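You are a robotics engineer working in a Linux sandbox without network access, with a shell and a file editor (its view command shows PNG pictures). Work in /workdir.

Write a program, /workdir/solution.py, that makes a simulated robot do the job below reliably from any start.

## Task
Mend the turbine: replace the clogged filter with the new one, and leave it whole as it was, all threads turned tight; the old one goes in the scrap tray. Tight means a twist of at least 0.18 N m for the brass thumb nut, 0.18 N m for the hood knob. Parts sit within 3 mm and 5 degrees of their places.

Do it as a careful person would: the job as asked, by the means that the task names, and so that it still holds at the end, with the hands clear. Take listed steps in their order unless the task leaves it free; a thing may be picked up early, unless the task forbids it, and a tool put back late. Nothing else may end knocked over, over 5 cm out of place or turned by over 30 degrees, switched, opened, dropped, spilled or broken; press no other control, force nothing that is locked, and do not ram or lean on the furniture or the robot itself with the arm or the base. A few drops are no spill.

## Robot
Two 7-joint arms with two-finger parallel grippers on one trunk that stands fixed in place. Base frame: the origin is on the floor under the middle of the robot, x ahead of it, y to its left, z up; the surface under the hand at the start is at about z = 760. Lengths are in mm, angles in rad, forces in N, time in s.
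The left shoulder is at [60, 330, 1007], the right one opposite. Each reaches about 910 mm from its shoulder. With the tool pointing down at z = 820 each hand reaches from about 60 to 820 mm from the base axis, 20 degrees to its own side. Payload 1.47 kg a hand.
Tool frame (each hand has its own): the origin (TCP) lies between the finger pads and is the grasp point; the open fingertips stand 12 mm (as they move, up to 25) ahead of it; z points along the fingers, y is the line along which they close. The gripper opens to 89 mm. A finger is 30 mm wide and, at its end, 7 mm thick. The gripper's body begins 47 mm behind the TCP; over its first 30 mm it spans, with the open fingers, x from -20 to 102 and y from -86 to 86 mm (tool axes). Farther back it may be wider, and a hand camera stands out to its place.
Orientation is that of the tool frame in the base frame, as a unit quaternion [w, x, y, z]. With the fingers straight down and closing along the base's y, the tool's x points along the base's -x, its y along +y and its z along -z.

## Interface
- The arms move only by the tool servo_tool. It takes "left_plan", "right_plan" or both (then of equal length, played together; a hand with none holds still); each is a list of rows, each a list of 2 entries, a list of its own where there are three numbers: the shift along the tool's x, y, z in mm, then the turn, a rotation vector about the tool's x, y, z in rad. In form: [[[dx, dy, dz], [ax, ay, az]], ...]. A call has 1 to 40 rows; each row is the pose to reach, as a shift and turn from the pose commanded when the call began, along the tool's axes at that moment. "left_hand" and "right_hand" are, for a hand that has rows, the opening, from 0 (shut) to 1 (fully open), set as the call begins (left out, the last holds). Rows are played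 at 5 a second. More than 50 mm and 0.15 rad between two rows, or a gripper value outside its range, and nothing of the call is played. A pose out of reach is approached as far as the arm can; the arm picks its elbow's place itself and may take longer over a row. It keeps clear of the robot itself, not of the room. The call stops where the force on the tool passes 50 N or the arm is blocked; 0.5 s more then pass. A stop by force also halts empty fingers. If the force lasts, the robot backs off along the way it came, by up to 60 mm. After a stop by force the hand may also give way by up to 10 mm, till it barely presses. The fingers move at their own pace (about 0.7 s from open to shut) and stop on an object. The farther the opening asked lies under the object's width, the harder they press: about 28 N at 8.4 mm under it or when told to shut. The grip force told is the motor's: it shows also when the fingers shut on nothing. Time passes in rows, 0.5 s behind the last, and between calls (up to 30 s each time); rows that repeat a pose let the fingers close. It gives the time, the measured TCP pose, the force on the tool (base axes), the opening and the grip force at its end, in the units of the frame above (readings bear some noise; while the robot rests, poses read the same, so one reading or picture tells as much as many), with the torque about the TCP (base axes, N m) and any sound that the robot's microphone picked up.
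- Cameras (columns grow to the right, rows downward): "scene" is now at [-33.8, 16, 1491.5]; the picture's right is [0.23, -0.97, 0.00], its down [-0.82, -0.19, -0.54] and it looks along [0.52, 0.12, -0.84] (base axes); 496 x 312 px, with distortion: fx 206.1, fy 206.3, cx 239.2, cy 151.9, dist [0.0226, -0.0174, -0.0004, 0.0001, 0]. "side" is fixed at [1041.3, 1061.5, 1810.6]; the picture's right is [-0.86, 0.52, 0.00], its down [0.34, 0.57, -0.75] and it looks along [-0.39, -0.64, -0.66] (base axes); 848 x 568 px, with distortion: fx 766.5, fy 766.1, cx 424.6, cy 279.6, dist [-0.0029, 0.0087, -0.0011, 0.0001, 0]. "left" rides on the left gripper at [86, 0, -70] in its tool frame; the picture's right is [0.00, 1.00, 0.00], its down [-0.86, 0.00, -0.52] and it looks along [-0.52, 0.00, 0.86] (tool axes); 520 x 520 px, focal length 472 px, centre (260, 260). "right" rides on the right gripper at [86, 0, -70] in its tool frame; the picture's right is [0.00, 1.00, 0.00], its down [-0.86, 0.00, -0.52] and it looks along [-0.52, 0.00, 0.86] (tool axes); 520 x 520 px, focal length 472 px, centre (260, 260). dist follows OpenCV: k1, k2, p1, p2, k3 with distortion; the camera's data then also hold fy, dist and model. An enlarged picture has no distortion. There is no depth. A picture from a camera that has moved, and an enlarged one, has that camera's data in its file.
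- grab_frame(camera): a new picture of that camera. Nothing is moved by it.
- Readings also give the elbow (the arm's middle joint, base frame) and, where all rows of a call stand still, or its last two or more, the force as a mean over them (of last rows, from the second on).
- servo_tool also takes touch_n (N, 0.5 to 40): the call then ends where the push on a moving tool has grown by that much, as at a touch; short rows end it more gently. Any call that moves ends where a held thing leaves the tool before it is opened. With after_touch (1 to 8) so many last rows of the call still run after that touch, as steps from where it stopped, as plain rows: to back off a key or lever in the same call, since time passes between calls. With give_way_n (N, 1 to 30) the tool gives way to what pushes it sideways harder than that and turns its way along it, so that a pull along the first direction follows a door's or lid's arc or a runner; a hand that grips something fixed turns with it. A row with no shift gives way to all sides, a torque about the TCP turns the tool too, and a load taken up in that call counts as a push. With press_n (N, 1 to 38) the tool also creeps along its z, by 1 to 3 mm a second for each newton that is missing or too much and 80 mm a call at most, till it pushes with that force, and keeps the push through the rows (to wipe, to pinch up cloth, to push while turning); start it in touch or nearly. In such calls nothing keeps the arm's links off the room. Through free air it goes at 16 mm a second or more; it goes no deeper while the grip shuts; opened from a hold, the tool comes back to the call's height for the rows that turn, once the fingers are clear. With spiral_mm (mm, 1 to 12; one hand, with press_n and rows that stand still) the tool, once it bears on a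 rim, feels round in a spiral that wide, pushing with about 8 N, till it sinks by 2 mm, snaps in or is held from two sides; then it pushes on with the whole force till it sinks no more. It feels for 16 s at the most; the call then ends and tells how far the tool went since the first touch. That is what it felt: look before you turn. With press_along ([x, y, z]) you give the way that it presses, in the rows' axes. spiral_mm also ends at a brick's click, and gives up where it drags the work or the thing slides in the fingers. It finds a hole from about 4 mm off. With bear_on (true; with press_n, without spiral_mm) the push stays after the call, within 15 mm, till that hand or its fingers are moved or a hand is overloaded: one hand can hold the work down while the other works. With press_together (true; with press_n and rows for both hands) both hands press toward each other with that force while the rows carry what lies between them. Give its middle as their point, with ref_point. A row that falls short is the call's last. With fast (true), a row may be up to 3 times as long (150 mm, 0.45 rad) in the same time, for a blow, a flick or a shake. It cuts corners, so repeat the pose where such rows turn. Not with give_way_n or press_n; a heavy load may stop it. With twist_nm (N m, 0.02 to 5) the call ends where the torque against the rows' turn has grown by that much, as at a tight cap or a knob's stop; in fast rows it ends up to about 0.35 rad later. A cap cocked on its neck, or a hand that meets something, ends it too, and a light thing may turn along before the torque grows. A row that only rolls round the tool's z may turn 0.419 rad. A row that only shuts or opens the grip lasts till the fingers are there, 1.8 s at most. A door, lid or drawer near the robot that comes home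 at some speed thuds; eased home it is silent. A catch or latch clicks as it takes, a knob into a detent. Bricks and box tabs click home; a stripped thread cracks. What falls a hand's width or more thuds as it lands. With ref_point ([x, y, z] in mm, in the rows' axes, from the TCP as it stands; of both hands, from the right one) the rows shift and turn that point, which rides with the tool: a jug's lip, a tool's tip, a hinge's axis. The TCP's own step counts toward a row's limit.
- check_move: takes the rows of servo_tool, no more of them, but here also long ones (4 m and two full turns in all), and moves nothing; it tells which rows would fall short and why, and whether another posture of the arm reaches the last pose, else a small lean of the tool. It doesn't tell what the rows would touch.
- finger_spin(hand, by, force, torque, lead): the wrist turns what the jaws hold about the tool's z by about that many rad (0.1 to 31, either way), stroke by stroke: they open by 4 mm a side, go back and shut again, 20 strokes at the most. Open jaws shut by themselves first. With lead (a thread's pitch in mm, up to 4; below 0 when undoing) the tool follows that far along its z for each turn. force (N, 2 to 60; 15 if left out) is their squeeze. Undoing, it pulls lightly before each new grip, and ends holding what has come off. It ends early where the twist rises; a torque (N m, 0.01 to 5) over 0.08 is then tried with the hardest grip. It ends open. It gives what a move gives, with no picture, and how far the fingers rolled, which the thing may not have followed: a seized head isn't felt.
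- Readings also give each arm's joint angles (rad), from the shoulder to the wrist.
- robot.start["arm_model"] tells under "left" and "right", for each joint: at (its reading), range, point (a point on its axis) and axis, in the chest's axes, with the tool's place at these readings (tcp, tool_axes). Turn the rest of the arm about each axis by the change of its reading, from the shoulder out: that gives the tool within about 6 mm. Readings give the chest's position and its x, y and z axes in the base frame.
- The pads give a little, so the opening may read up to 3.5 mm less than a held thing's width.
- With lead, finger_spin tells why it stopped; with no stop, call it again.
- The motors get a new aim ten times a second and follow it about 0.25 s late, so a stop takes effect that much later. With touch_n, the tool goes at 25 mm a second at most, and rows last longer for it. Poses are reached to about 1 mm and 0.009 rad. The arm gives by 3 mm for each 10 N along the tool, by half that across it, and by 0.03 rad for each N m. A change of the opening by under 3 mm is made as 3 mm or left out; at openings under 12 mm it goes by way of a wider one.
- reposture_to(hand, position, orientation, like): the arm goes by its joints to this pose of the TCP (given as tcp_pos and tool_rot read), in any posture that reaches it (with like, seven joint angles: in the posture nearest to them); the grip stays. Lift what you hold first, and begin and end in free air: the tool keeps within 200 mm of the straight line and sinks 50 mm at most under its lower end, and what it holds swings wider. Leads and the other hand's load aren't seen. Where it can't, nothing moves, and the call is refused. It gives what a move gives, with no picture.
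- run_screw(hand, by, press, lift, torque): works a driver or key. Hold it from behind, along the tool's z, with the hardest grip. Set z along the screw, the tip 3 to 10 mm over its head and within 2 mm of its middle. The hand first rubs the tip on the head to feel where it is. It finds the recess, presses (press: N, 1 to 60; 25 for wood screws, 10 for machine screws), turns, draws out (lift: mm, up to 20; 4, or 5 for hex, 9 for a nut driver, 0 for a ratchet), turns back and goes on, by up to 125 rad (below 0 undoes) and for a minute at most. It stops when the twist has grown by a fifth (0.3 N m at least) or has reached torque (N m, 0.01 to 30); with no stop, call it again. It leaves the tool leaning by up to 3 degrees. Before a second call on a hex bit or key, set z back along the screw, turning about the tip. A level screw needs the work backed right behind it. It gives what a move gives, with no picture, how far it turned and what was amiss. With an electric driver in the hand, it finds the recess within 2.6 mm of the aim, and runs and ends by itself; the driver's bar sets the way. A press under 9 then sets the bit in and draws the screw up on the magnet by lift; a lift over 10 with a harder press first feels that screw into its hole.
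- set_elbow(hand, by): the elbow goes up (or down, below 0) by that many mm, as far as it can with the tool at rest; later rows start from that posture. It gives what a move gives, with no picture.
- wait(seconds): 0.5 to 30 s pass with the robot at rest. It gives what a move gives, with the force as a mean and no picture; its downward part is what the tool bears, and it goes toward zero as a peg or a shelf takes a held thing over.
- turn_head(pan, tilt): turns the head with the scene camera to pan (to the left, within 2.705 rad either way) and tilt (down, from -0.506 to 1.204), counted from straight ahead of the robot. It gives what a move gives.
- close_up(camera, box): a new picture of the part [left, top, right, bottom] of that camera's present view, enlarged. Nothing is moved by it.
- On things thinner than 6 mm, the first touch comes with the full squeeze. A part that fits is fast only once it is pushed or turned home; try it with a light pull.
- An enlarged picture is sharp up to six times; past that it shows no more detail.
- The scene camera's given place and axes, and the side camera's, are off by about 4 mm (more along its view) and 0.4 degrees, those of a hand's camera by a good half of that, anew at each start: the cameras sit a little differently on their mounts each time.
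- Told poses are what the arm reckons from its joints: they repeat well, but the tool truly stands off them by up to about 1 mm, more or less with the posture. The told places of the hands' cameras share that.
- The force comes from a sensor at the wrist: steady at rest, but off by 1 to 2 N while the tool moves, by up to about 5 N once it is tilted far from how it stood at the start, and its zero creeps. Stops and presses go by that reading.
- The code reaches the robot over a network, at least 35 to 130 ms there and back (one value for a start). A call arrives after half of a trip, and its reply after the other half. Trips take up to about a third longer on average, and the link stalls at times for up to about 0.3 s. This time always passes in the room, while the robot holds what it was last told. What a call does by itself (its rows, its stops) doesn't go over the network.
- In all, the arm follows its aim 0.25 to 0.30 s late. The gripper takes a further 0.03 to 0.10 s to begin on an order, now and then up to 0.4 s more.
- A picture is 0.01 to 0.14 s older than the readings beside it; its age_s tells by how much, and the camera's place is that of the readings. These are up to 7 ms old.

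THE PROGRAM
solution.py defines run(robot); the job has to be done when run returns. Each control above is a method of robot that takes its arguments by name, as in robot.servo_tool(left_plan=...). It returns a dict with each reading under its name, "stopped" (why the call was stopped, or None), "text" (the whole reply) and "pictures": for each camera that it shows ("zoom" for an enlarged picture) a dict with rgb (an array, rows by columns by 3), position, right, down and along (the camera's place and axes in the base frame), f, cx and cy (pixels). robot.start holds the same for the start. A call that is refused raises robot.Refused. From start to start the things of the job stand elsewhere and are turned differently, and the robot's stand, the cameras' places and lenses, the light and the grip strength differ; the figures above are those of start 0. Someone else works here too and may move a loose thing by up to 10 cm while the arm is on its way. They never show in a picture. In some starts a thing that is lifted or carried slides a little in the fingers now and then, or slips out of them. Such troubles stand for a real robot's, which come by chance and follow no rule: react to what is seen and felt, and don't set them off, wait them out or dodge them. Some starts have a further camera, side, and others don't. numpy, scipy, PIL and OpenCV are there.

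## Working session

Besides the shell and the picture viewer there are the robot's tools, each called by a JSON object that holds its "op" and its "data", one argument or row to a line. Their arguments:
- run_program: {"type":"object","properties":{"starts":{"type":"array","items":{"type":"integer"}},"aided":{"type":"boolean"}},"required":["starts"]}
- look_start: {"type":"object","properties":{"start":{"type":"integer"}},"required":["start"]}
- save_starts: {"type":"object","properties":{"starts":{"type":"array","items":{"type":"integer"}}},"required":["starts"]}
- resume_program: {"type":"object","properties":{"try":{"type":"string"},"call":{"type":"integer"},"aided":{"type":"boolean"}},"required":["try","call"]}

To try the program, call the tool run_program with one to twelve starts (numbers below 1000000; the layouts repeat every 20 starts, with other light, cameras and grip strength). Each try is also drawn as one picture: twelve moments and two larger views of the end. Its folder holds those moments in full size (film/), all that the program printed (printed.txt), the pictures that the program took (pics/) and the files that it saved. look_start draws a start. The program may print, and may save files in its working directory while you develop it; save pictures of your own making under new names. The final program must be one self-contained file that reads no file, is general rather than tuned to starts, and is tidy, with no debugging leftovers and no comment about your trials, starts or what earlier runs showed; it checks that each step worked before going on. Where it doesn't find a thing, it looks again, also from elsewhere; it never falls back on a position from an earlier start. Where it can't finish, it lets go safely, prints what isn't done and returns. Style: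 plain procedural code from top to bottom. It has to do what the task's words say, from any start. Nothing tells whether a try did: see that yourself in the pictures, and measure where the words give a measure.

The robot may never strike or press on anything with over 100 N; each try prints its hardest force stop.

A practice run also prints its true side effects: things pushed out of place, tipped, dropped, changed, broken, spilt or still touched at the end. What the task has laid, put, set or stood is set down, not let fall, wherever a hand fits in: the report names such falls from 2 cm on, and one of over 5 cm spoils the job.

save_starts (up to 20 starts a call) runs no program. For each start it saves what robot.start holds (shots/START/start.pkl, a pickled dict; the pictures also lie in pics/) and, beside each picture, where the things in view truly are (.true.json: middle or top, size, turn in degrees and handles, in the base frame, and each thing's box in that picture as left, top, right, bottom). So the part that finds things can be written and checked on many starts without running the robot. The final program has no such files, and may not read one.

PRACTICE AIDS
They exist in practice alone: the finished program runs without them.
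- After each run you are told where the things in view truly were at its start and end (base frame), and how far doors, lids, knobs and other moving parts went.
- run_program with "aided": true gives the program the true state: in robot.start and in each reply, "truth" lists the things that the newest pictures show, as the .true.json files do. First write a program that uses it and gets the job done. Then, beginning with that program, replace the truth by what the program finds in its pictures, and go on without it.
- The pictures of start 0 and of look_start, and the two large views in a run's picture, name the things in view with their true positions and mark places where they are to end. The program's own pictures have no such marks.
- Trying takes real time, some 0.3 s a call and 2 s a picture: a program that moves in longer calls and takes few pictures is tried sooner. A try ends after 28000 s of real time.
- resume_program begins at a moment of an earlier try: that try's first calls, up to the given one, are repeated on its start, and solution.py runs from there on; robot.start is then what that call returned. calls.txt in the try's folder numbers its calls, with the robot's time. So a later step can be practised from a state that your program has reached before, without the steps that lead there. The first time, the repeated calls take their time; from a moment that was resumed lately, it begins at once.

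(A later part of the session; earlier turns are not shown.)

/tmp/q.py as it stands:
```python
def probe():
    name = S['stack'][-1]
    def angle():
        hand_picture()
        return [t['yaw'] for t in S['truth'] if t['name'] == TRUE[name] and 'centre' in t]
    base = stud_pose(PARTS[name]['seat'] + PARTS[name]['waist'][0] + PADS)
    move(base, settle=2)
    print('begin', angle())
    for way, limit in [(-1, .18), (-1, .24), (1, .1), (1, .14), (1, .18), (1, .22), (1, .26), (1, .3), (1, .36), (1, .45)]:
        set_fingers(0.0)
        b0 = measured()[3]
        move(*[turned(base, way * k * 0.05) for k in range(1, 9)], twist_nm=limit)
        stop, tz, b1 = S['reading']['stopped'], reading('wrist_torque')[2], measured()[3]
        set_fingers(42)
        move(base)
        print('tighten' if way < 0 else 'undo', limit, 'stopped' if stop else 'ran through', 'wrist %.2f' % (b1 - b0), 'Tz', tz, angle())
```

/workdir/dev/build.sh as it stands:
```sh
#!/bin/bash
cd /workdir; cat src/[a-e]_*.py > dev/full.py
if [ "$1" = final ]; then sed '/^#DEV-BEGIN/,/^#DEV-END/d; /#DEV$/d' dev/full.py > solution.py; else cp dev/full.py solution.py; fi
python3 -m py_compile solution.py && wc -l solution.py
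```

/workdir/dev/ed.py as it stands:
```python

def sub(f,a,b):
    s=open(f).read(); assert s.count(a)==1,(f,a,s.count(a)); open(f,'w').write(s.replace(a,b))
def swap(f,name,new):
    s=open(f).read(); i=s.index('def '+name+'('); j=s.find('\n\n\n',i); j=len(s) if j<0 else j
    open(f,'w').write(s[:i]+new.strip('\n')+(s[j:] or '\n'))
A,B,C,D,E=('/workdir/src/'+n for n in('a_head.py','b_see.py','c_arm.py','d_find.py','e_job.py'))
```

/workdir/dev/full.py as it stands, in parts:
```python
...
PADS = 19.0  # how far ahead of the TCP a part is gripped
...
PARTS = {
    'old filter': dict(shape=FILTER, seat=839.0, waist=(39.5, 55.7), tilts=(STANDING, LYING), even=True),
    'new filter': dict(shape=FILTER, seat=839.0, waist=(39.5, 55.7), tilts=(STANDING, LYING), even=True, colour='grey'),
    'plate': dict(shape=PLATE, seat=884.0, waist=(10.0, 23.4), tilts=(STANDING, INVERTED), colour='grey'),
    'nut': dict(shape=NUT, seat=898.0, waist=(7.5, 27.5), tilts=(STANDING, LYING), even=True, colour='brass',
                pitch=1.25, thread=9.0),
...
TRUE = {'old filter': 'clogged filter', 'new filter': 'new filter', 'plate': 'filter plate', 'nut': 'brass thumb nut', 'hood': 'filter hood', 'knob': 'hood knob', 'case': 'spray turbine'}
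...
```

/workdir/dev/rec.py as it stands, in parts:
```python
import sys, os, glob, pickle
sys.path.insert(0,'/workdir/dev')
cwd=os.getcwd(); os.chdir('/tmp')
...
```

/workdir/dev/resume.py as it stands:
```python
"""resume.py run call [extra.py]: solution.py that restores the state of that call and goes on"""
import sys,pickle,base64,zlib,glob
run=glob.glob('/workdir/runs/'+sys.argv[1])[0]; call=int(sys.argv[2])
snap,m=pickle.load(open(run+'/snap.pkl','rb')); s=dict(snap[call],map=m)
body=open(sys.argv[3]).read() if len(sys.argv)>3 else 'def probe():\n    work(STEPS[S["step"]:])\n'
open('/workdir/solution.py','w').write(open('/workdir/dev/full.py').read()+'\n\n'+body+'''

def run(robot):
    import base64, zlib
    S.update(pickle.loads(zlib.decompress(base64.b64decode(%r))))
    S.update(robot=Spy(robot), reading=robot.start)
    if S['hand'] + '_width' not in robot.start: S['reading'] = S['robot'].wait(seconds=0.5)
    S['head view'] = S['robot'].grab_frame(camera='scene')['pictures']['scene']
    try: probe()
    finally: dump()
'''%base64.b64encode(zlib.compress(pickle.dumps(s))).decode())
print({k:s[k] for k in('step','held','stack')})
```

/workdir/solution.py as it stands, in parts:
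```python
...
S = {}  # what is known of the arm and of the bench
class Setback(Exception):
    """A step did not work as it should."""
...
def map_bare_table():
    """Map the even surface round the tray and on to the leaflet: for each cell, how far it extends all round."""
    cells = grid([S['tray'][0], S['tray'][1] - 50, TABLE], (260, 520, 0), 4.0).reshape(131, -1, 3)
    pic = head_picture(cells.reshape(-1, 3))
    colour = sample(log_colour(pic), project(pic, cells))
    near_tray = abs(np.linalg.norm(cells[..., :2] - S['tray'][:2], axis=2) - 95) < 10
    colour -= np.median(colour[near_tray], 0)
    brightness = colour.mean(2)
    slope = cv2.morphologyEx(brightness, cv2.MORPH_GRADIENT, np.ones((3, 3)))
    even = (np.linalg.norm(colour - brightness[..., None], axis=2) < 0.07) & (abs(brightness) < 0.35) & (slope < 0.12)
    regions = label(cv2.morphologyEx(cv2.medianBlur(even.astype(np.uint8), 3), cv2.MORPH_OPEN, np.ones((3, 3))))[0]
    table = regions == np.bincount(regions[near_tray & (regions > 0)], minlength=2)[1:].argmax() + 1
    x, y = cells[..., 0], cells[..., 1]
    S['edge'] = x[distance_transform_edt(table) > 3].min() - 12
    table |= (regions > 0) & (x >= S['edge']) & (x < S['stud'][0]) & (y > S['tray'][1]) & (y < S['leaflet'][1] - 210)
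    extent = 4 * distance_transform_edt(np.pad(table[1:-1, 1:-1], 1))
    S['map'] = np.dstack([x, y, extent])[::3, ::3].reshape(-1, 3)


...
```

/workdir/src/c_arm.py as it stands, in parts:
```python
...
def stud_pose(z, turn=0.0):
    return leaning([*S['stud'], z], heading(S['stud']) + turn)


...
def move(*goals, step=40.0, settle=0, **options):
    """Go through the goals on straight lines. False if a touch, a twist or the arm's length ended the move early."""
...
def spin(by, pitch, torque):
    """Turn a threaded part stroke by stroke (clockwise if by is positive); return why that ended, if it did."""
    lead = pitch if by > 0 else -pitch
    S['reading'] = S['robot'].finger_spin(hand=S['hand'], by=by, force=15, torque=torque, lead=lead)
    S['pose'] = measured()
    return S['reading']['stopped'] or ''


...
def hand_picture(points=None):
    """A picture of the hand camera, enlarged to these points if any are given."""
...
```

View /workdir/v1.png

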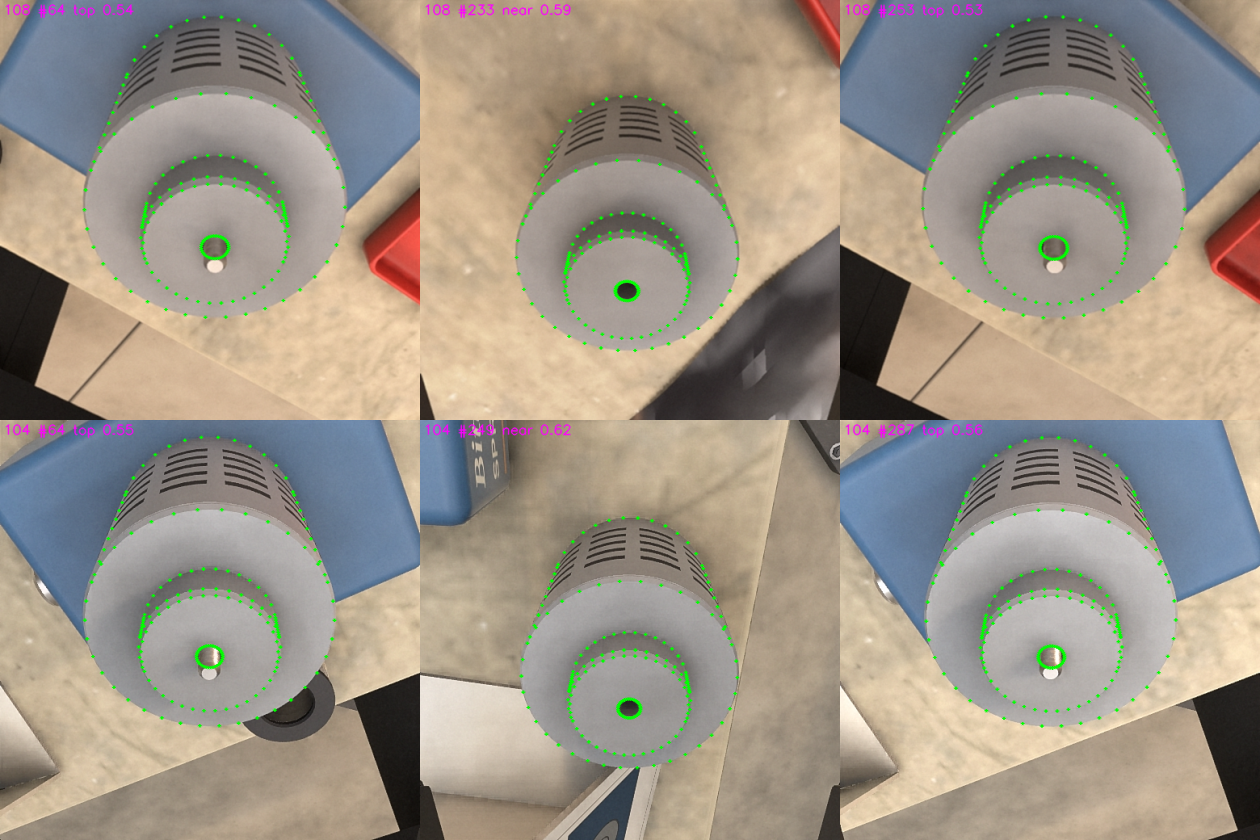

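```bash
cd /workdir && dev/build.sh final && awk 'length>120{print FILENAME": "FNR": "length}' solution.py; grep -n -i -E 'DEV|note\(|record\(|truth|pickle|open\(|INJECT|start[0-9]|trial' solution.py; python3 - <<'EOF'
import ast,re,collections
src=open('/workdir/solution.py').read(); t=ast.parse(src)
names=collections.Counter(n.id for n in ast.walk(t) if isinstance(n,ast.Name) and isinstance(n.ctx,ast.Load))
for n in t.body:
    if isinstance(n,(ast.FunctionDef,ast.ClassDef)) and not names[n.name]: print('unused def',n.name)
    if isinstance(n,ast.Assign):
        for x in ast.walk(n.targets[0]):
            if isinstance(x,ast.Name) and not names[x.id]: print('unused const',x.id)
    if isinstance(n,(ast.Import,ast.ImportFrom)):
        for a in n.names:
            if not names[(a.asname or a.name)]: print('unused import',a.name)
    if isinstance(n,ast.FunctionDef):
        st={x.id for x in ast.walk(n) if isinstance(x,ast.Name) and isinstance(x.ctx,ast.Store)}|{a.arg for a in n.args.args}
        ld={x.id for x in ast.walk(n) if isinstance(x,ast.Name) and isinstance(x.ctx,ast.Load)}
        if st-ld-{'_'}: print('unused local',n.name,st-ld-{'_'})
print(sorted(set(re.findall(r"S\['([^']+)'\]",src))))
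print(sum(isinstance(n,ast.FunctionDef) for n in t.body),'functions; without docstring:',[n.name for n in t.body if isinstance(n,ast.FunctionDef) and not ast.get_docstring(n)])
EOF
```

```text
1304 solution.py
unused def run
['case turn', 'edge', 'grip', 'hand', 'head shift', 'head view', 'held', 'knob', 'leaflet', 'loose', 'map', 'mount', 'pose', 'racks', 'reading', 'robot', 'sighted', 'stack', 'stud', 'tray', 'width', 'worker']
111 functions; without docstring: ['radius_of', 'height_of', 'axis_of', 'standing', 'grid', 'project', 'sample', 'log_colour', 'colour_mask', 'leaning', 'raised', 'turned', 'attitude', 'along', 'stretch', 'stud_pose', 'lowest', 'reading', 'measured', 'use_hand', 'held_place', 'check_hold', 'set_fingers', 'camera_axes', 'enlarge', 'turn_head', 'placed', 'within', 'leaflet_stand', 'travel', 'change_hand', 'close_on', 'within_grasp', 'grasp', 'lift_off_stud', 'in_tray', 'scrap', 'install', 'worked', 'free_hand', 'work', 'run']
```

```bash
cd /workdir && cat > /tmp/e2.py <<'EOF'
import sys; sys.path.insert(0,'/workdir/dev')
from ed import *
sub(D, """    x, y = cells[..., 0], cells[..., 1]
    S['edge'] = x[distance_transform_edt(table) > 3].min() - 12
""", """    x, y, inner = cells[..., 0], cells[..., 1], distance_transform_edt(table) > 3
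    if not inner.any():
        raise Setback('no bare table was seen')
    S['edge'] = x[inner].min() - 12
""")
EOF
python3 /tmp/e2.py && dev/build.sh && grep -n '^INJECT' solution.py && df -h /workdir | tail -1
```

```text
1378 solution.py
70:INJECT = 0; DEV = {}
/dev/vda        252G  4.7G   77G   6% /
```

{"op": "run_program", "data": {
  "starts": [112,113,114,115,116,117,118,119,120,121,122,123],
  "aided": false
}}

```text
start 112: the program ran to its end; ended at 1213 s after 298 calls; force stops 0; side effects: none; picture: runs/044_start112/film.png
truly, at the start (base frame, mm): new filter middle [406.0, 54.0, 782.0], turned -3.0 degrees; filter hood middle [525.0, 20.0, 884.0], turned -90.0 degrees; hood knob middle [525.0, 20.0, 942.0], turned -90.0 degrees; scrap tray top [540.0, -170.0, 764.0], turned -90.0 degrees; spray turbine middle [525.0, 27.0, 851.0], turned -90.0 degrees; rack pole middle [684.0, 218.0, 874.0], turned -152.0 degrees; spray turbine leaflet middle [491.0, 440.0, 893.0], turned -90.0 degrees; rack pole middle [698.0, 42.0, 874.0], turned 161.0 degrees
truly, at the end (base frame, mm): new filter middle [525.0, 20.0, 861.0], turned 21.0 degrees; filter hood middle [525.0, 20.0, 884.0], turned -90.0 degrees; hood knob middle [525.0, 20.0, 942.0], turned -61.0 degrees; clogged filter middle [539.0, -169.0, 786.0], turned -73.0 degrees; scrap tray top [540.0, -170.0, 764.0], turned -90.0 degrees; spray turbine leaflet middle [491.0, 440.0, 893.0], turned -90.0 degrees
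Setback: the plate slipped from the fingers
Done.

start 113: the program ran to its end; ended at 1204 s after 290 calls; force stops 0; side effects: none; picture: runs/044_start113/film.png
truly, at the start (base frame, mm): new filter middle [453.0, 220.0, 782.0], turned 178.0 degrees; filter hood middle [475.0, 70.0, 884.0], turned -90.0 degrees; hood knob middle [475.0, 70.0, 942.0], turned -90.0 degrees; scrap tray top [490.0, -120.0, 764.0], turned -90.0 degrees; scrap tray middle [490.0, -120.0, 772.0], turned -90.0 degrees; spray turbine middle [475.0, 77.0, 851.0], turned -90.0 degrees; rack pole middle [634.0, 268.0, 874.0], turned -152.0 degrees; rack pole middle [648.0, 93.0, 874.0], turned 161.0 degrees; spray turbine leaflet middle [476.0, 481.0, 893.0], turned -94.0 degrees
truly, at the end (base frame, mm): new filter middle [475.0, 70.0, 861.0], turned -56.0 degrees; filter hood middle [475.0, 70.0, 884.0], turned -94.0 degrees; hood knob middle [474.0, 70.0, 942.0], turned 2.0 degrees; clogged filter middle [494.0, -120.0, 786.0], turned -85.0 degrees; scrap tray top [490.0, -120.0, 764.0], turned -90.0 degrees; spray turbine leaflet middle [476.0, 481.0, 893.0], turned -94.0 degrees
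Setback: the knob slipped from the fingers
Done.

start 114: the program ran to its end; ended at 1265 s after 324 calls; force stops 0; side effects: none; picture: runs/044_start114/film.png
truly, at the start (base frame, mm): new filter middle [400.0, 72.0, 782.0], turned -37.0 degrees; filter hood middle [525.0, -30.0, 884.0], turned -90.0 degrees; hood knob middle [525.0, -30.0, 942.0], turned -90.0 degrees; scrap tray top [540.0, -220.0, 764.0], turned -90.0 degrees; spray turbine leaflet middle [543.0, 377.0, 893.0], turned -91.0 degrees; spray turbine middle [525.0, -23.0, 851.0], turned -90.0 degrees; rack pole middle [684.0, 168.0, 874.0], turned -152.0 degrees
truly, at the end (base frame, mm): new filter middle [525.0, -30.0, 861.0], turned -180.0 degrees; filter hood middle [526.0, -30.0, 884.0], turned -120.0 degrees; hood knob middle [525.0, -30.0, 942.0], turned -56.0 degrees; clogged filter middle [539.0, -218.0, 786.0], turned -64.0 degrees; scrap tray top [540.0, -220.0, 764.0], turned -90.0 degrees
Setback: the fingers did not close on the new filter
Setback: the hood slipped from the fingers
Done.

start 115: the program ran to its end; ended at 1280 s after 332 calls; force stops 0; side effects: none; picture: runs/044_start115/film.png
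truly, at the start (base frame, mm): new filter middle [504.0, 37.0, 782.0], turned 19.0 degrees; filter hood middle [625.0, -80.0, 884.0], turned -90.0 degrees; hood knob middle [625.0, -80.0, 942.0], turned -90.0 degrees; scrap tray top [640.0, -270.0, 764.0], turned -90.0 degrees
truly, at the end (base frame, mm): new filter middle [625.0, -80.0, 861.0], turned 149.0 degrees; filter hood middle [625.0, -80.0, 884.0], turned -89.0 degrees; hood knob middle [625.0, -80.0, 942.0], turned -75.0 degrees; clogged filter middle [640.0, -269.0, 786.0], turned -64.0 degrees; scrap tray top [640.0, -270.0, 764.0], turned -90.0 degrees
Setback: the nut slipped from the fingers
Setback: the nut slipped from the fingers
Done.

start 116: the program ran to its end; ended at 1197 s after 288 calls; force stops 0; side effects: none; picture: runs/044_start116/film.png
truly, at the start (base frame, mm): new filter middle [506.0, -10.0, 782.0], turned -23.0 degrees; filter hood middle [625.0, -30.0, 884.0], turned -90.0 degrees; hood knob middle [625.0, -30.0, 942.0], turned -90.0 degrees; scrap tray top [640.0, -220.0, 764.0], turned -90.0 degrees; spray turbine middle [625.0, -23.0, 851.0], turned -90.0 degrees; spray turbine leaflet middle [607.0, 351.0, 893.0], turned -82.0 degrees
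truly, at the end (base frame, mm): new filter middle [625.0, -30.0, 861.0], turned -8.0 degrees; filter hood middle [625.0, -30.0, 884.0], turned -89.0 degrees; hood knob middle [625.0, -30.0, 942.0], turned -71.0 degrees; clogged filter middle [639.0, -219.0, 786.0], turned -62.0 degrees; scrap tray top [640.0, -220.0, 764.0], turned -90.0 degrees
Done.

start 117: the program ran to its end; ended at 1196 s after 286 calls; force stops 0; side effects: none; picture: runs/044_start117/film.png
truly, at the start (base frame, mm): new filter middle [462.0, 116.0, 782.0], turned -114.0 degrees; filter hood middle [525.0, -30.0, 884.0], turned -90.0 degrees; hood knob middle [525.0, -30.0, 942.0], turned -90.0 degrees; scrap tray top [540.0, -220.0, 764.0], turned -90.0 degrees
truly, at the end (base frame, mm): new filter middle [525.0, -30.0, 861.0], turned -2.0 degrees; filter hood middle [525.0, -30.0, 884.0], turned -78.0 degrees; hood knob middle [525.0, -30.0, 942.0], turned -63.0 degrees; clogged filter middle [541.0, -220.0, 786.0], turned -65.0 degrees; scrap tray top [540.0, -220.0, 764.0], turned -90.0 degrees; spray turbine leaflet middle [495.0, 381.0, 893.0], turned -90.0 degrees
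Done.

start 118: the program ran to its end; ended at 1171 s after 285 calls; force stops 0; side effects: none; picture: runs/044_start118/film.png
truly, at the start (base frame, mm): new filter middle [447.0, 224.0, 782.0], turned -1.0 degrees; filter hood middle [575.0, 120.0, 884.0], turned -90.0 degrees; hood knob middle [575.0, 120.0, 942.0], turned -90.0 degrees; scrap tray top [590.0, -70.0, 764.0], turned -90.0 degrees; scrap tray middle [590.0, -70.0, 772.0], turned -90.0 degrees
truly, at the end (base frame, mm): new filter middle [575.0, 120.0, 861.0], turned -8.0 degrees; filter hood middle [576.0, 120.0, 884.0], turned -91.0 degrees; hood knob middle [575.0, 120.0, 942.0], turned -53.0 degrees; clogged filter middle [591.0, -70.0, 786.0], turned -128.0 degrees; scrap tray top [590.0, -70.0, 764.0], turned -90.0 degrees
Done.

start 119: the program ran to its end; ended at 1252 s after 309 calls; force stops 0; side effects: none; picture: runs/044_start119/film.png
truly, at the start (base frame, mm): new filter middle [408.0, 113.0, 782.0], turned 32.0 degrees; filter hood middle [525.0, 70.0, 884.0], turned -90.0 degrees; hood knob middle [525.0, 70.0, 942.0], turned -90.0 degrees; scrap tray top [540.0, -120.0, 764.0], turned -90.0 degrees; spray turbine middle [525.0, 77.0, 851.0], turned -90.0 degrees; scrap tray middle [540.0, -120.0, 772.0], turned -90.0 degrees
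truly, at the end (base frame, mm): new filter middle [526.0, 70.0, 861.0], turned 67.0 degrees; filter hood middle [525.0, 71.0, 884.0], turned -83.0 degrees; hood knob middle [525.0, 70.0, 942.0], turned -58.0 degrees; clogged filter middle [539.0, -119.0, 786.0], turned -72.0 degrees; scrap tray top [540.0, -120.0, 764.0], turned -90.0 degrees; spray turbine leaflet middle [487.0, 423.0, 893.0], turned -96.0 degrees
Setback: the hood slipped from the fingers
Setback: the nut slipped from the fingers
Done.

start 120: the program ran to its end; ended at 846 s after 241 calls; force stops 0; side effects: none; picture: runs/044_start120/film.png
truly, at the start (base frame, mm): new filter middle [409.0, 217.0, 782.0], turned 162.0 degrees; filter hood middle [425.0, 70.0, 884.0], turned -90.0 degrees; hood knob middle [425.0, 70.0, 942.0], turned -90.0 degrees; scrap tray top [440.0, -120.0, 764.0], turned -90.0 degrees; scrap tray middle [440.0, -120.0, 772.0], turned -90.0 degrees; spray turbine middle [425.0, 77.0, 851.0], turned -90.0 degrees; rack pole middle [598.0, 93.0, 874.0], turned 161.0 degrees; rack pole middle [584.0, 268.0, 874.0], turned -152.0 degrees
truly, at the end (base frame, mm): new filter middle [409.0, 217.0, 782.0], turned 162.0 degrees; filter plate middle [381.0, -365.0, 767.0], turned -148.0 degrees; filter hood middle [466.0, -269.0, 809.0], turned -83.0 degrees; brass thumb nut middle [303.0, -193.0, 766.0], turned -65.0 degrees; hood knob middle [347.0, -257.0, 768.0], turned 157.0 degrees; clogged filter middle [441.0, -119.0, 786.0], turned -86.0 degrees; scrap tray top [440.0, -120.0, 764.0], turned -90.0 degrees; spray turbine leaflet middle [422.0, 479.0, 893.0], turned -89.0 degrees
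Setback: the nut slipped from the fingers
Setback: the fingers did not get round the new filter
Setback: the fingers did not get round the new filter
Setback: the fingers did not get round the new filter
Setback: the fingers did not get round the new filter
Setback: the fingers did not get round the new filter
Setback: the fingers did not get round the new filter
Not done: install the new filter, install the plate, install the nut, install the hood, install the knob, check the old filter

start 121: the program ran to its end; ended at 1170 s after 286 calls; force stops 0; side effects: none; picture: runs/044_start121/film.png
truly, at the start (base frame, mm): new filter middle [409.0, 151.0, 782.0], turned -35.0 degrees; filter hood middle [525.0, 70.0, 884.0], turned -90.0 degrees; hood knob middle [525.0, 70.0, 942.0], turned -90.0 degrees; scrap tray top [540.0, -120.0, 764.0], turned -90.0 degrees
truly, at the end (base frame, mm): new filter middle [525.0, 70.0, 861.0], turned 66.0 degrees; filter hood middle [525.0, 70.0, 884.0], turned -96.0 degrees; hood knob middle [525.0, 70.0, 942.0], turned -59.0 degrees; clogged filter middle [540.0, -120.0, 786.0], turned -68.0 degrees; scrap tray top [540.0, -120.0, 764.0], turned -90.0 degrees; spray turbine leaflet middle [478.0, 423.0, 893.0], turned -93.0 degrees
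Done.

start 122: the program ran to its end; ended at 1189 s after 289 calls; force stops 0; side effects: none; picture: runs/044_start122/film.png
truly, at the start (base frame, mm): new filter middle [412.0, 164.0, 782.0], turned 92.0 degrees; filter hood middle [525.0, 70.0, 884.0], turned -90.0 degrees; hood knob middle [525.0, 70.0, 942.0], turned -90.0 degrees; scrap tray top [540.0, -120.0, 764.0], turned -90.0 degrees
truly, at the end (base frame, mm): new filter middle [526.0, 70.0, 861.0], turned -156.0 degrees; filter hood middle [526.0, 70.0, 884.0], turned -90.0 degrees; hood knob middle [526.0, 70.0, 942.0], turned -70.0 degrees; clogged filter middle [539.0, -119.0, 786.0], turned -73.0 degrees; scrap tray top [540.0, -120.0, 764.0], turned -90.0 degrees; spray turbine leaflet middle [485.0, 427.0, 893.0], turned -88.0 degrees
Setback: the nut slipped from the fingers
Done.

start 123: the program ran to its end; ended at 1156 s after 285 calls; force stops 0; side effects: none; picture: runs/044_start123/film.png
truly, at the start (base frame, mm): new filter middle [448.0, -63.0, 782.0], turned 114.0 degrees; filter hood middle [575.0, -80.0, 884.0], turned -90.0 degrees; hood knob middle [575.0, -80.0, 942.0], turned -90.0 degrees; scrap tray top [590.0, -270.0, 764.0], turned -90.0 degrees; spray turbine middle [575.0, -73.0, 851.0], turned -90.0 degrees; spray turbine leaflet middle [557.0, 321.0, 893.0], turned -82.0 degrees; rack pole middle [734.0, 118.0, 874.0], turned -152.0 degrees
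truly, at the end (base frame, mm): new filter middle [575.0, -80.0, 861.0], turned 128.0 degrees; filter hood middle [575.0, -80.0, 884.0], turned -90.0 degrees; hood knob middle [575.0, -80.0, 942.0], turned -70.0 degrees; clogged filter middle [589.0, -268.0, 786.0], turned -64.0 degrees; scrap tray top [590.0, -270.0, 764.0], turned -90.0 degrees
Done.
```

```bash
cd /workdir; grep -n 'survey' runs/044_start120/log.txt | cut -c1-250; awk '/far new filter/{f=1} f' runs/044_start120/log.txt | grep -v ' tilt [0-9.]* \[' | head -34 | cut -c1-220; echo; echo == 113; awk '/far knob/{f=1} f' runs/044_start113/log.txt | grep -v ' tilt [0-9.]* \[' | sed -E 's/ j [-0-9. ]+ F/ F/' | tail -42 | cut -c1-230
```

```text
3:#9 14s survey [430.36  74.98] 0.59 0.0 tray [ 443.25 -114.     -0.  ] 0.74 leaflet [425.86 491.23   0.02] 0.61 filter [413.45 222.68 760.  ] 0.63
#152 648s far new filter pic 152 [408.56 215.92 782.5    0.     0.  ] support 0.73 
   #153 650s servo  [408.8, 216.4, 954.1] j 0.6 0.8 0.8 1.1 -0.5 1.4 -2.2 F [0.1, 0.2, -0.6] Tz 0.02 w 88.8  
#154 650s near new filter pic 154 [408.38 215.84 782.5    0.     0.  ] support 0.72 
#154 650s grip pose new filter [408.38 215.84 818.5   -1.6    0.    -0.  ] (array([ 0.,  0., 36.]), np.float64(0.0)) room 5.9
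   #155 652s servo  [408.7, 216.3, 954.4] j 0.6 0.8 0.8 1.1 -0.5 1.4 -2.2 F [0.1, 0.2, -0.3] Tz 0.02 w 70.1  
   #156 661s servo  [408.2, 215.6, 919.6] j 1.0 0.7 -0.0 1.2 0.0 1.2 2.3 F [-0.1, 0.1, -0.5] Tz 0.02 w 70.1  
   #157 663s servo  [408.5, 215.6, 878.4] j 1.0 0.7 -0.0 1.3 0.0 1.1 2.6 F [0.0, -0.1, -0.4] Tz 0.02 w 70.1  
   #158 665s servo {'touch_n': 4.0} [408.2, 216.8, 860.7] j 1.0 0.7 -0.0 1.3 0.0 1.1 2.6 F [-0.9, 0.7, 0.1] Tz 0.08 w 70.1 stopped in row 8 (right hand): the force on the tool changed by as much as was asked; the command
#158 665s SETBACK the fingers did not get round the new filter
   #159 666s servo  [408.3, 216.6, 860.7] j 1.0 0.7 -0.0 1.3 0.0 1.1 2.6 F [0.0, 0.0, -0.4] Tz 0.03 w 84.0  
   #160 668s servo {'touch_n': 8.0} [408.7, 216.3, 885.9] j 1.0 0.7 -0.0 1.3 0.0 1.1 2.6 F [0.0, -0.2, -0.7] Tz 0.02 w 84.0  
   #161 669s servo  [408.7, 216.4, 886.0] j 1.0 0.7 -0.0 1.3 0.0 1.1 2.6 F [-0.1, -0.1, -0.7] Tz 0.01 w 88.8  
   #162 674s servo  [423.1, 69.6, 1045.8] j 0.6 0.2 0.3 1.6 -0.1 1.4 0.0 F [-0.1, 0.0, -0.5] Tz 0.02 w 88.8  
#163 674s case case pic 163 [423.58  69.47   0.01] support 0.75 
   #164 676s servo  [423.5, 68.8, 994.8] j 0.6 0.2 0.3 1.7 -0.1 1.2 0.0 F [-0.1, -0.2, -0.4] Tz 0.02 w 88.8  
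#165 676s tip tip pic 165 [423.15  69.31 942.  ] support 0.58 
   #166 677s servo  [423.5, 68.9, 995.1] j 0.6 0.2 0.3 1.7 -0.1 1.2 0.0 F [0.0, -0.1, -0.4] Tz 0.02 w 88.8  
   #167 682s servo  [355.8, 201.4, 1000.4] j 0.6 0.6 0.7 1.3 -0.3 1.4 -2.1 F [0.0, 0.0, -0.6] Tz 0.02 w 88.8  
#168 682s far new filter pic 168 [408.88 215.84 782.5    0.     0.  ] support 0.73 
   #169 684s servo  [409.4, 215.7, 958.3] j 0.6 0.7 0.6 1.1 -0.4 1.4 -2.2 F [-0.2, 0.0, -0.9] Tz 0.02 w 88.8  
#170 684s near new filter pic 170 [408.44 216.19 782.5    0.     0.  ] support 0.71 
#170 684s grip pose new filter [408.44 216.19 818.5   -1.6    0.    -0.  ] (array([ 0.,  0., 36.]), np.float64(0.0)) room 5.56
   #171 686s servo  [409.3, 215.8, 958.5] j 0.6 0.7 0.6 1.1 -0.4 1.4 -2.2 F [0.0, 0.0, -0.6] Tz 0.02 w 70.1  
   #172 695s servo  [408.8, 216.5, 920.4] j 1.1 0.7 -0.1 1.2 0.1 1.3 2.3 F [0.3, 0.0, -0.3] Tz 0.03 w 70.1  
   #173 696s servo  [408.2, 215.5, 878.4] j 1.1 0.7 -0.2 1.3 0.1 1.1 2.5 F [0.1, 0.1, -0.7] Tz 0.02 w 70.1  
   #174 698s servo {'touch_n': 4.0} [408.4, 216.2, 859.5] j 1.1 0.7 -0.2 1.3 0.1 1.1 2.5 F [-0.2, -0.2, -0.4] Tz 0.04 w 70.1 stopped in row 9 (right hand): the force on the tool changed by as much as was asked; the comma
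#174 698s SETBACK the fingers did not get round the new filter
   #175 700s servo  [408.5, 215.4, 860.1] j 1.1 0.7 -0.2 1.3 0.1 1.1 2.5 F [-0.3, -0.1, -0.6] Tz 0.04 w 84.0  
   #176 702s servo {'touch_n': 8.0} [408.5, 216.1, 884.9] j 1.1 0.7 -0.2 1.3 0.1 1.2 2.5 F [0.0, -0.3, -0.8] Tz 0.01 w 84.0  
   #177 702s servo  [408.4, 216.2, 884.8] j 1.1 0.7 -0.2 1.3 0.1 1.2 2.5 F [0.1, -0.2, -1.0] Tz 0.02 w 88.8  
   #178 708s servo  [423.7, 70.6, 1046.0] j 0.7 0.2 0.1 1.5 -0.0 1.4 0.0 F [0.2, -0.1, -0.6] Tz 0.02 w 88.8  
#179 708s case case pic 179 [423.53  69.69   0.01] support 0.75 
   #180 710s servo  [424.1, 70.2, 995.6] j 0.7 0.2 0.1 1.7 -0.0 1.2 0.0 F [0.0, -0.1, -0.3] Tz 0.03 w 88.8  
#181 710s tip tip pic 181 [422.99  69.2  942.  ] support 0.58 

== 113
#252 1010s case case pic 252 [474.76  72.05   0.  ] support 0.61 
   #253 1012s servo  [474.7, 71.8, 995.0] F [-0.1, 0.1, -0.5] Tz 0.01 w 88.8  
#254 1012s tip tip pic 254 [473.31  71.51 942.  ] support 0.51 
   #255 1014s servo  [474.0, 71.7, 995.0] F [-0.1, 0.1, -0.7] Tz 0.02 w 88.8  
#256 1014s top hood pic 256 [473.87  71.51 834.62] support 0.53 
   #257 1015s servo  [474.0, 71.7, 995.0] F [-0.1, 0.1, -0.6] Tz 0.01 w 88.8  
   #258 1018s servo  [407.2, -163.9, 999.3] F [0.2, 0.0, -0.5] Tz 0.01 w 88.8  
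#259 1018s far knob pic 259 [ 357.81 -187.52  768.5     0.      0.  ] support 0.77 
   #260 1021s servo  [358.1, -188.2, 828.6] F [0.0, 0.1, -0.4] Tz 0.01 w 88.8  
#261 1021s near knob pic 261 [ 357.71 -187.55  768.5     0.      0.  ] support 0.69 
#261 1021s grip pose knob [ 357.71 -187.55  787.      0.45   -0.      0.  ] (array([ 0. ,  0. , 18.5]), np.float64(0.0)) room 32.63
   #262 1023s servo  [358.3, -188.1, 828.8] F [0.1, 0.1, -0.5] Tz 0.01 w 43.6  
   #263 1024s servo  [357.9, -187.1, 815.2] F [-0.1, -0.1, -0.4] Tz 0.02 w 43.6  
   #264 1027s servo {'touch_n': 4.0} [358.6, -187.7, 787.1] F [0.0, 0.0, -0.5] Tz 0.01 w 43.6  
   #265 1028s servo  [358.5, -187.7, 787.2] F [0.0, -0.2, -0.6] Tz 0.01 w 29.6  
   #266 1029s servo  [358.0, -187.6, 805.6] F [-0.1, -0.1, -0.7] Tz 0.01 w 29.6  
   #267 1035s servo  [473.5, 71.7, 983.7] F [-0.1, -0.1, -0.6] Tz 0.01 w 29.6  
#268 1035s check case pic 268 [472.56  71.88  -0.01] support 0.48 
#269 1035s held knob pic 269 [0.27 0.57 0.57 0.  ] support 0.7 
   #270 1037s servo  [473.8, 70.9, 974.6] F [0.0, 0.1, -0.6] Tz 0.01 w 29.6  
   #271 1039s servo {'touch_n': 3.0} [473.8, 70.7, 967.2] F [0.4, 0.1, -0.2] Tz 0.02 w 29.6 stopped in row 5 (right hand): the force on the tool changed by as much as was asked; the commanded pose now lies on the 
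#271 1039s touch knob True dz -0.37 [ 0.2  -0.24]
   #272 1047s servo {'press_n': 4.0, 'twist_nm': 0.25} [474.1, 70.7, 966.5] F [-2.2, -2.8, 4.3] Tz 0.04 w 29.6  
   #273 1050s servo {'touch_n': 5.0} [474.0, 70.7, 966.6] F [-1.0, -3.2, -1.8] Tz 0.01 w 29.6 stopped in row 8 (right hand): the force on the tool changed by as much as was asked; the commanded pose now lies on the 
   #274 1050s servo  [474.0, 70.8, 966.6] F [-2.4, -3.6, -1.4] Tz 0.04 w 29.6  
   #275 1051s servo  [473.9, 72.2, 966.7] F [-0.1, 0.0, -0.5] Tz 0.01 w 41.6  
   #276 1058s servo  [473.0, 72.6, 966.0] F [0.1, -0.2, -0.5] Tz 0.0 w 41.6  
   #277 1122s finge {'by': 31, 'force': 15, 'torque': 0.3, 'lead': 1.0} [474.3, 71.3, 963.1] F [0.1, -0.1, -0.5] Tz 0.01 w 44.0  {'fingers rolled': 20.071, 'strokes': 7}
   #278 1188s finge {'by': 31, 'force': 15, 'torque': 0.3, 'lead': 1.0} [474.3, 70.9, 960.0] F [0.1, 0.1, -0.6] Tz 0.01 w 44.0 the twist at the wrist rose to the torque asked for {'fingers rolled': 13.003, 'strokes': 7}
#278 1188s tight knob dz -1.0
   #279 1189s servo  [474.3, 70.8, 960.0] F [0.0, -0.1, -0.6] Tz 0.01 w 58.0  
   #280 1191s servo {'touch_n': 8.0} [474.3, 70.9, 985.1] F [0.0, 0.1, -0.9] Tz 0.0 w 58.0  
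   #281 1192s servo  [474.3, 70.9, 985.1] F [0.0, 0.1, -0.8] Tz 0.01 w 88.8  
   #282 1194s servo  [473.6, 72.0, 1045.1] F [-0.2, -0.1, -0.6] Tz 0.01 w 88.8  
#283 1194s case case pic 283 [474.25  72.26   0.  ] support 0.61 
   #284 1196s servo  [474.3, 72.0, 994.6] F [0.1, -0.1, -0.9] Tz 0.01 w 88.8  
#285 1196s tip knob pic 285 [473.57  71.73 934.16] support 0.67 
   #286 1198s servo  [473.0, 72.0, 995.3] F [0.1, 0.0, -0.8] Tz 0.01 w 88.8  
#287 1198s top knob pic 287 [473.47  71.85 933.78] support 0.69 
   #288 1202s servo  [274.0, -521.9, 1202.4] F [-0.2, -0.1, -0.8] Tz 0.02 w 88.8  
#289 1202s scrapped old filter pic 289 [ 493.36 -116.6   786.5     0.      0.  ] support 0.8 
   #290 1204s servo  [270.6, -519.5, 1199.5] F [-0.3, -0.3, -0.6] Tz 0.0 w 88.8  
```

```bash
cd /workdir && python3 dev/resume.py 044_start113 278 /tmp/q.py; grep -E 'survey|grip pose new' -A4 runs/040_start100/log.txt | grep -v ' tilt [0-9.]* \[' | cut -c1-220 | tail -6;  grep -E 'survey' runs/040_start100/log.txt | cut -c1-200; grep -E 'grip pose new|SETBACK|touch_n.: 4.0.* \[40' runs/044_start120/log.txt | cut -c1-170 | tail -18; ls runs/044_start120/film
```

```text
{'step': 10, 'held': None, 'stack': ['new filter', 'plate', 'nut', 'hood', 'knob']}
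--
#165 683s grip pose new filter [409.34 216.16 820.46  -1.6    0.15  -0.  ] (array([ 2.87, -0.  , 37.96]), np.float64(-0.15)) room 15.25
   #166 685s servo  [410.3, 218.8, 962.8] j -1.8 -0.7 2.6 1.1 0.3 1.4 -2.6 F [-0.3, -0.4, 0.6] Tz 0.01 w 70.1  
   #167 694s servo  [410.2, 216.2, 890.1] j -1.4 -0.9 2.0 1.4 1.0 1.3 1.7 F [-0.3, -0.4, 0.7] Tz 0.01 w 70.1  
   #168 696s servo  [409.2, 216.5, 844.3] j -1.4 -1.0 2.0 1.5 1.1 1.2 2.0 F [-0.2, -0.5, 0.5] Tz 0.01 w 70.1  
   #169 698s servo {'touch_n': 4.0} [408.8, 216.5, 820.9] j -1.4 -1.1 2.0 1.5 1.1 1.2 2.0 F [-0.1, -0.5, 0.6] Tz 0.01 w 70.1  
#9 14s survey [428.37  65.  ] 0.65 -0.01 tray [ 444. -126.    0.] 0.77 leaflet [423.12 475.25   0.  ] 0.68 filter [412.46 211.21 760.  ] 0.72
#154 650s grip pose new filter [408.38 215.84 818.5   -1.6    0.    -0.  ] (array([ 0.,  0., 36.]), np.float64(0.0)) room 5.9
   #158 665s servo {'touch_n': 4.0} [408.2, 216.8, 860.7] j 1.0 0.7 -0.0 1.3 0.0 1.1 2.6 F [-0.9, 0.7, 0.1] Tz 0.08 w 70.1 stopped in row 8 (right hand): the force on the
#158 665s SETBACK the fingers did not get round the new filter
#170 684s grip pose new filter [408.44 216.19 818.5   -1.6    0.    -0.  ] (array([ 0.,  0., 36.]), np.float64(0.0)) room 5.56
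   #174 698s servo {'touch_n': 4.0} [408.4, 216.2, 859.5] j 1.1 0.7 -0.2 1.3 0.1 1.1 2.5 F [-0.2, -0.2, -0.4] Tz 0.04 w 70.1 stopped in row 9 (right hand): the force on t
#174 698s SETBACK the fingers did not get round the new filter
#186 718s grip pose new filter [408.44 215.92 818.5   -1.6    0.    -0.  ] (array([ 0.,  0., 36.]), np.float64(0.0)) room 5.81
   #190 732s servo {'touch_n': 4.0} [408.2, 216.1, 859.2] j 1.2 0.7 -0.3 1.3 0.3 1.1 2.5 F [-0.2, -0.2, -0.2] Tz 0.02 w 70.1 stopped in row 9 (right hand): the force on t
#190 732s SETBACK the fingers did not get round the new filter
#202 752s grip pose new filter [408.34 215.92 818.5   -1.6    0.    -0.  ] (array([ 0.,  0., 36.]), np.float64(0.0)) room 5.82
   #206 767s servo {'touch_n': 4.0} [408.0, 216.4, 854.9] j 1.3 0.8 -0.5 1.3 0.4 1.1 2.4 F [0.3, 0.0, -1.1] Tz 0.02 w 70.1 stopped in row 10 (right hand): the force on th
#206 767s SETBACK the fingers did not get round the new filter
#218 786s grip pose new filter [408.43 216.1  818.5   -1.6    0.    -0.  ] (array([ 0.,  0., 36.]), np.float64(0.0)) room 5.64
   #222 801s servo {'touch_n': 4.0} [408.0, 216.5, 851.7] j 1.5 0.8 -0.7 1.3 0.5 1.2 2.3 F [-0.7, -0.5, -0.1] Tz 0.06 w 70.1 stopped in row 11 (right hand): the force on 
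#222 801s SETBACK the fingers did not get round the new filter
#234 821s grip pose new filter [408.34 216.02 818.5   -1.6    0.    -0.  ] (array([ 0.,  0., 36.]), np.float64(0.0)) room 5.72
   #238 836s servo {'touch_n': 4.0} [408.4, 217.3, 851.6] j 1.5 0.9 -0.8 1.3 0.7 1.2 2.3 F [-0.9, 0.6, 0.2] Tz 0.09 w 70.1 stopped in row 12 (right hand): the force on th
#238 836s SETBACK the fingers did not get round the new filter
00_0s.png
01_14s.png
02_38s.png
03_59s.png
04_82s.png
05_252s.png
06_283s.png
07_339s.png
08_526s.png
09_620s.png
10_733s.png
11_846s.png
```

{"op": "resume_program", "data": {
  "try": "044_start113",
  "call": 278,
  "aided": true
}}

```text
start 113: the program ran to its end; ended at 1240 s after 53 calls; force stops 0; side effects: none; picture: runs/045_start113/film.png
truly, at the start (base frame, mm): new filter middle [453.0, 220.0, 782.0], turned 178.0 degrees; filter hood middle [475.0, 70.0, 884.0], turned -90.0 degrees; hood knob middle [475.0, 70.0, 942.0], turned -90.0 degrees; scrap tray top [490.0, -120.0, 764.0], turned -90.0 degrees; scrap tray middle [490.0, -120.0, 772.0], turned -90.0 degrees; spray turbine middle [475.0, 77.0, 851.0], turned -90.0 degrees; rack pole middle [634.0, 268.0, 874.0], turned -152.0 degrees; rack pole middle [648.0, 93.0, 874.0], turned 161.0 degrees; spray turbine leaflet middle [476.0, 481.0, 893.0], turned -94.0 degrees
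truly, at the end (base frame, mm): new filter middle [475.0, 70.0, 861.0], turned -56.0 degrees; filter hood middle [475.0, 70.0, 884.0], turned -94.0 degrees; hood knob middle [475.0, 70.0, 943.0], turned 124.0 degrees; clogged filter middle [494.0, -120.0, 786.0], turned -85.0 degrees; scrap tray top [490.0, -120.0, 764.0], turned -90.0 degrees; spray turbine middle [475.0, 77.0, 851.0], turned -90.0 degrees; rack pole middle [648.0, 93.0, 874.0], turned 161.0 degrees; rack pole middle [634.0, 268.0, 874.0], turned -152.0 degrees; scrap tray middle [490.0, -120.0, 772.0], turned -90.0 degrees; spray turbine leaflet middle [476.0, 481.0, 893.0], turned -94.0 degrees
begin [2.0]
tighten 0.18 stopped wrist -0.10 Tz -0.25 [1.0]
tighten 0.24 stopped wrist -0.11 Tz -0.16 [1.0]
undo 0.1 stopped wrist 0.00 Tz 0.17 [3.0]
undo 0.14 stopped wrist 0.01 Tz 0.06 [5.0]
undo 0.18 stopped wrist 0.04 Tz 0.19 [8.0]
undo 0.22 ran through wrist 0.40 Tz -0.03 [31.0]
undo 0.26 ran through wrist 0.40 Tz -0.02 [54.0]
undo 0.3 ran through wrist 0.40 Tz -0.02 [77.0]
undo 0.36 ran through wrist 0.40 Tz -0.02 [101.0]
undo 0.45 ran through wrist 0.40 Tz -0.02 [124.0]
```

```bash
cd /workdir && cat > /tmp/q2.py <<'EOF'
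def probe():
    name = S['stack'][-1]
    def angle():
        hand_picture()
        return [t['yaw'] for t in S['truth'] if t['name'] == TRUE[name] and 'centre' in t]
    base = stud_pose(PARTS[name]['seat'] + PARTS[name]['waist'][0] + PADS)
    move(base, settle=2)
    print('begin', angle())
    spin(-1.0, PARTS[name]['pitch'], 0.6); move(base)
    print('undone', angle())
    for t in (0.06, 0.1, 0.14, 0.18, 0.22, 0.26, 0.3, 0.35, 0.4, 0.5, 0.6):
        e = spin(3.0, PARTS[name]['pitch'], t); text = S['reading']['text']; move(base)
        print(t, angle(), e, 'CRACK' * ('crack' in text))
EOF
python3 dev/resume.py 044_start113 278 /tmp/q2.py
```

```text
{'step': 10, 'held': None, 'stack': ['new filter', 'plate', 'nut', 'hood', 'knob']}
```

{"op": "resume_program", "data": {
  "try": "044_start113",
  "call": 278,
  "aided": true
}}

```text
start 113: the program ran to its end; ended at 1386 s after 39 calls; force stops 0; side effects: none; picture: runs/046_start113/film.png
truly, at the start (base frame, mm): new filter middle [453.0, 220.0, 782.0], turned 178.0 degrees; filter hood middle [475.0, 70.0, 884.0], turned -90.0 degrees; hood knob middle [475.0, 70.0, 942.0], turned -90.0 degrees; scrap tray top [490.0, -120.0, 764.0], turned -90.0 degrees; scrap tray middle [490.0, -120.0, 772.0], turned -90.0 degrees; spray turbine middle [475.0, 77.0, 851.0], turned -90.0 degrees; rack pole middle [634.0, 268.0, 874.0], turned -152.0 degrees; rack pole middle [648.0, 93.0, 874.0], turned 161.0 degrees; spray turbine leaflet middle [476.0, 481.0, 893.0], turned -94.0 degrees
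truly, at the end (base frame, mm): filter hood middle [475.0, 70.0, 884.0], turned -95.0 degrees; hood knob middle [475.0, 70.0, 942.0], turned -21.0 degrees; clogged filter middle [494.0, -120.0, 786.0], turned -85.0 degrees; scrap tray top [490.0, -120.0, 764.0], turned -90.0 degrees; spray turbine middle [475.0, 77.0, 851.0], turned -90.0 degrees; rack pole middle [648.0, 93.0, 874.0], turned 161.0 degrees; rack pole middle [634.0, 268.0, 874.0], turned -152.0 degrees; scrap tray middle [490.0, -120.0, 772.0], turned -90.0 degrees; spray turbine leaflet middle [476.0, 481.0, 893.0], turned -94.0 degrees
begin [2.0]
undone [59.0]
0.06 [19.0] the twist at the wrist rose to the torque asked for 
0.1 [16.0] the twist at the wrist rose to the torque asked for 
0.14 [6.0] the twist at the wrist rose to the torque asked for 
0.18 [2.0] the twist at the wrist rose to the torque asked for 
0.22 [4.0] the twist at the wrist rose to the torque asked for 
0.26 [-4.0] the twist at the wrist rose to the torque asked for 
0.3 [-15.0] the twist at the wrist rose to the torque asked for 
0.35 [-17.0] the twist at the wrist rose to the torque asked for 
0.4 [-18.0] the twist at the wrist rose to the torque asked for 
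0.5 [-19.0] it turns too hard, or the strokes slip, at about 0.48 N m 
0.6 [-21.0]
```

View /workdir/runs/044_start120/film/10_733s.png

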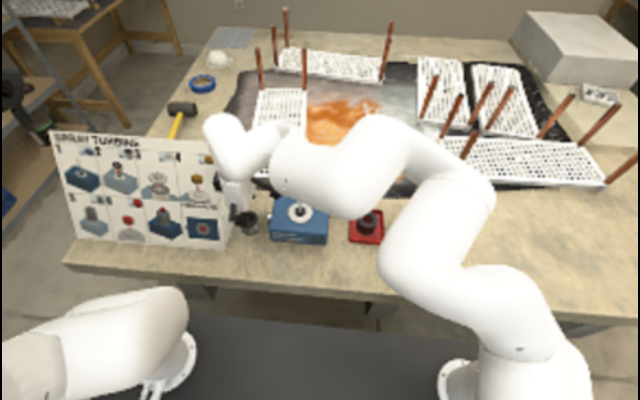

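```bash
cd /workdir && grep -E 'tight' runs/044_start113/log.txt runs/044_start122/log.txt runs/044_start116/log.txt | cut -c1-100; cat > /tmp/q2.py <<'EOF'
def probe():
    name = S['stack'][-1]
    def angle():
        hand_picture()
        return [t['yaw'] for t in S['truth'] if t['name'] == TRUE[name] and 'centre' in t]
    base = stud_pose(PARTS[name]['seat'] + PARTS[name]['waist'][0] + PADS)
    move(base, settle=2)
    print('begin', angle())
    for t in (0.35, 0.35, 0.4, 0.6):
        e = spin(1.5, PARTS[name]['pitch'], t); text = S['reading']['text']; move(base)
        print('again', t, angle(), e, 'CRACK' * ('crack' in text))
    print(text[:900])
    spin(-1.5, PARTS[name]['pitch'], 0.9); move(base)
    print('undone', angle())
    for t in (0.06, 0.1, 0.14, 0.18, 0.22, 0.26, 0.3):
        e = spin(3.0, PARTS[name]['pitch'], t); text = S['reading']['text']; move(base)
        print(t, angle(), e[:20], 'CRACK' * ('crack' in text))
EOF
python3 dev/resume.py 044_start113 $(grep -E 'tight nut' runs/044_start113/log.txt | sed -E 's/^#([0-9]+).*/\1/') /tmp/q2.py
```

```text
runs/044_start113/log.txt:#222 954s tight nut dz -1.1
runs/044_start113/log.txt:#278 1188s tight knob dz -1.0
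runs/044_start122/log.txt:#221 938s tight nut dz 1.6
runs/044_start122/log.txt:#277 1174s tight knob dz 2.5
runs/044_start116/log.txt:#220 932s tight nut dz 0.3
runs/044_start116/log.txt:#276 1181s tight knob dz -1.8
{'step': 8, 'held': None, 'stack': ['new filter', 'plate', 'nut']}
```

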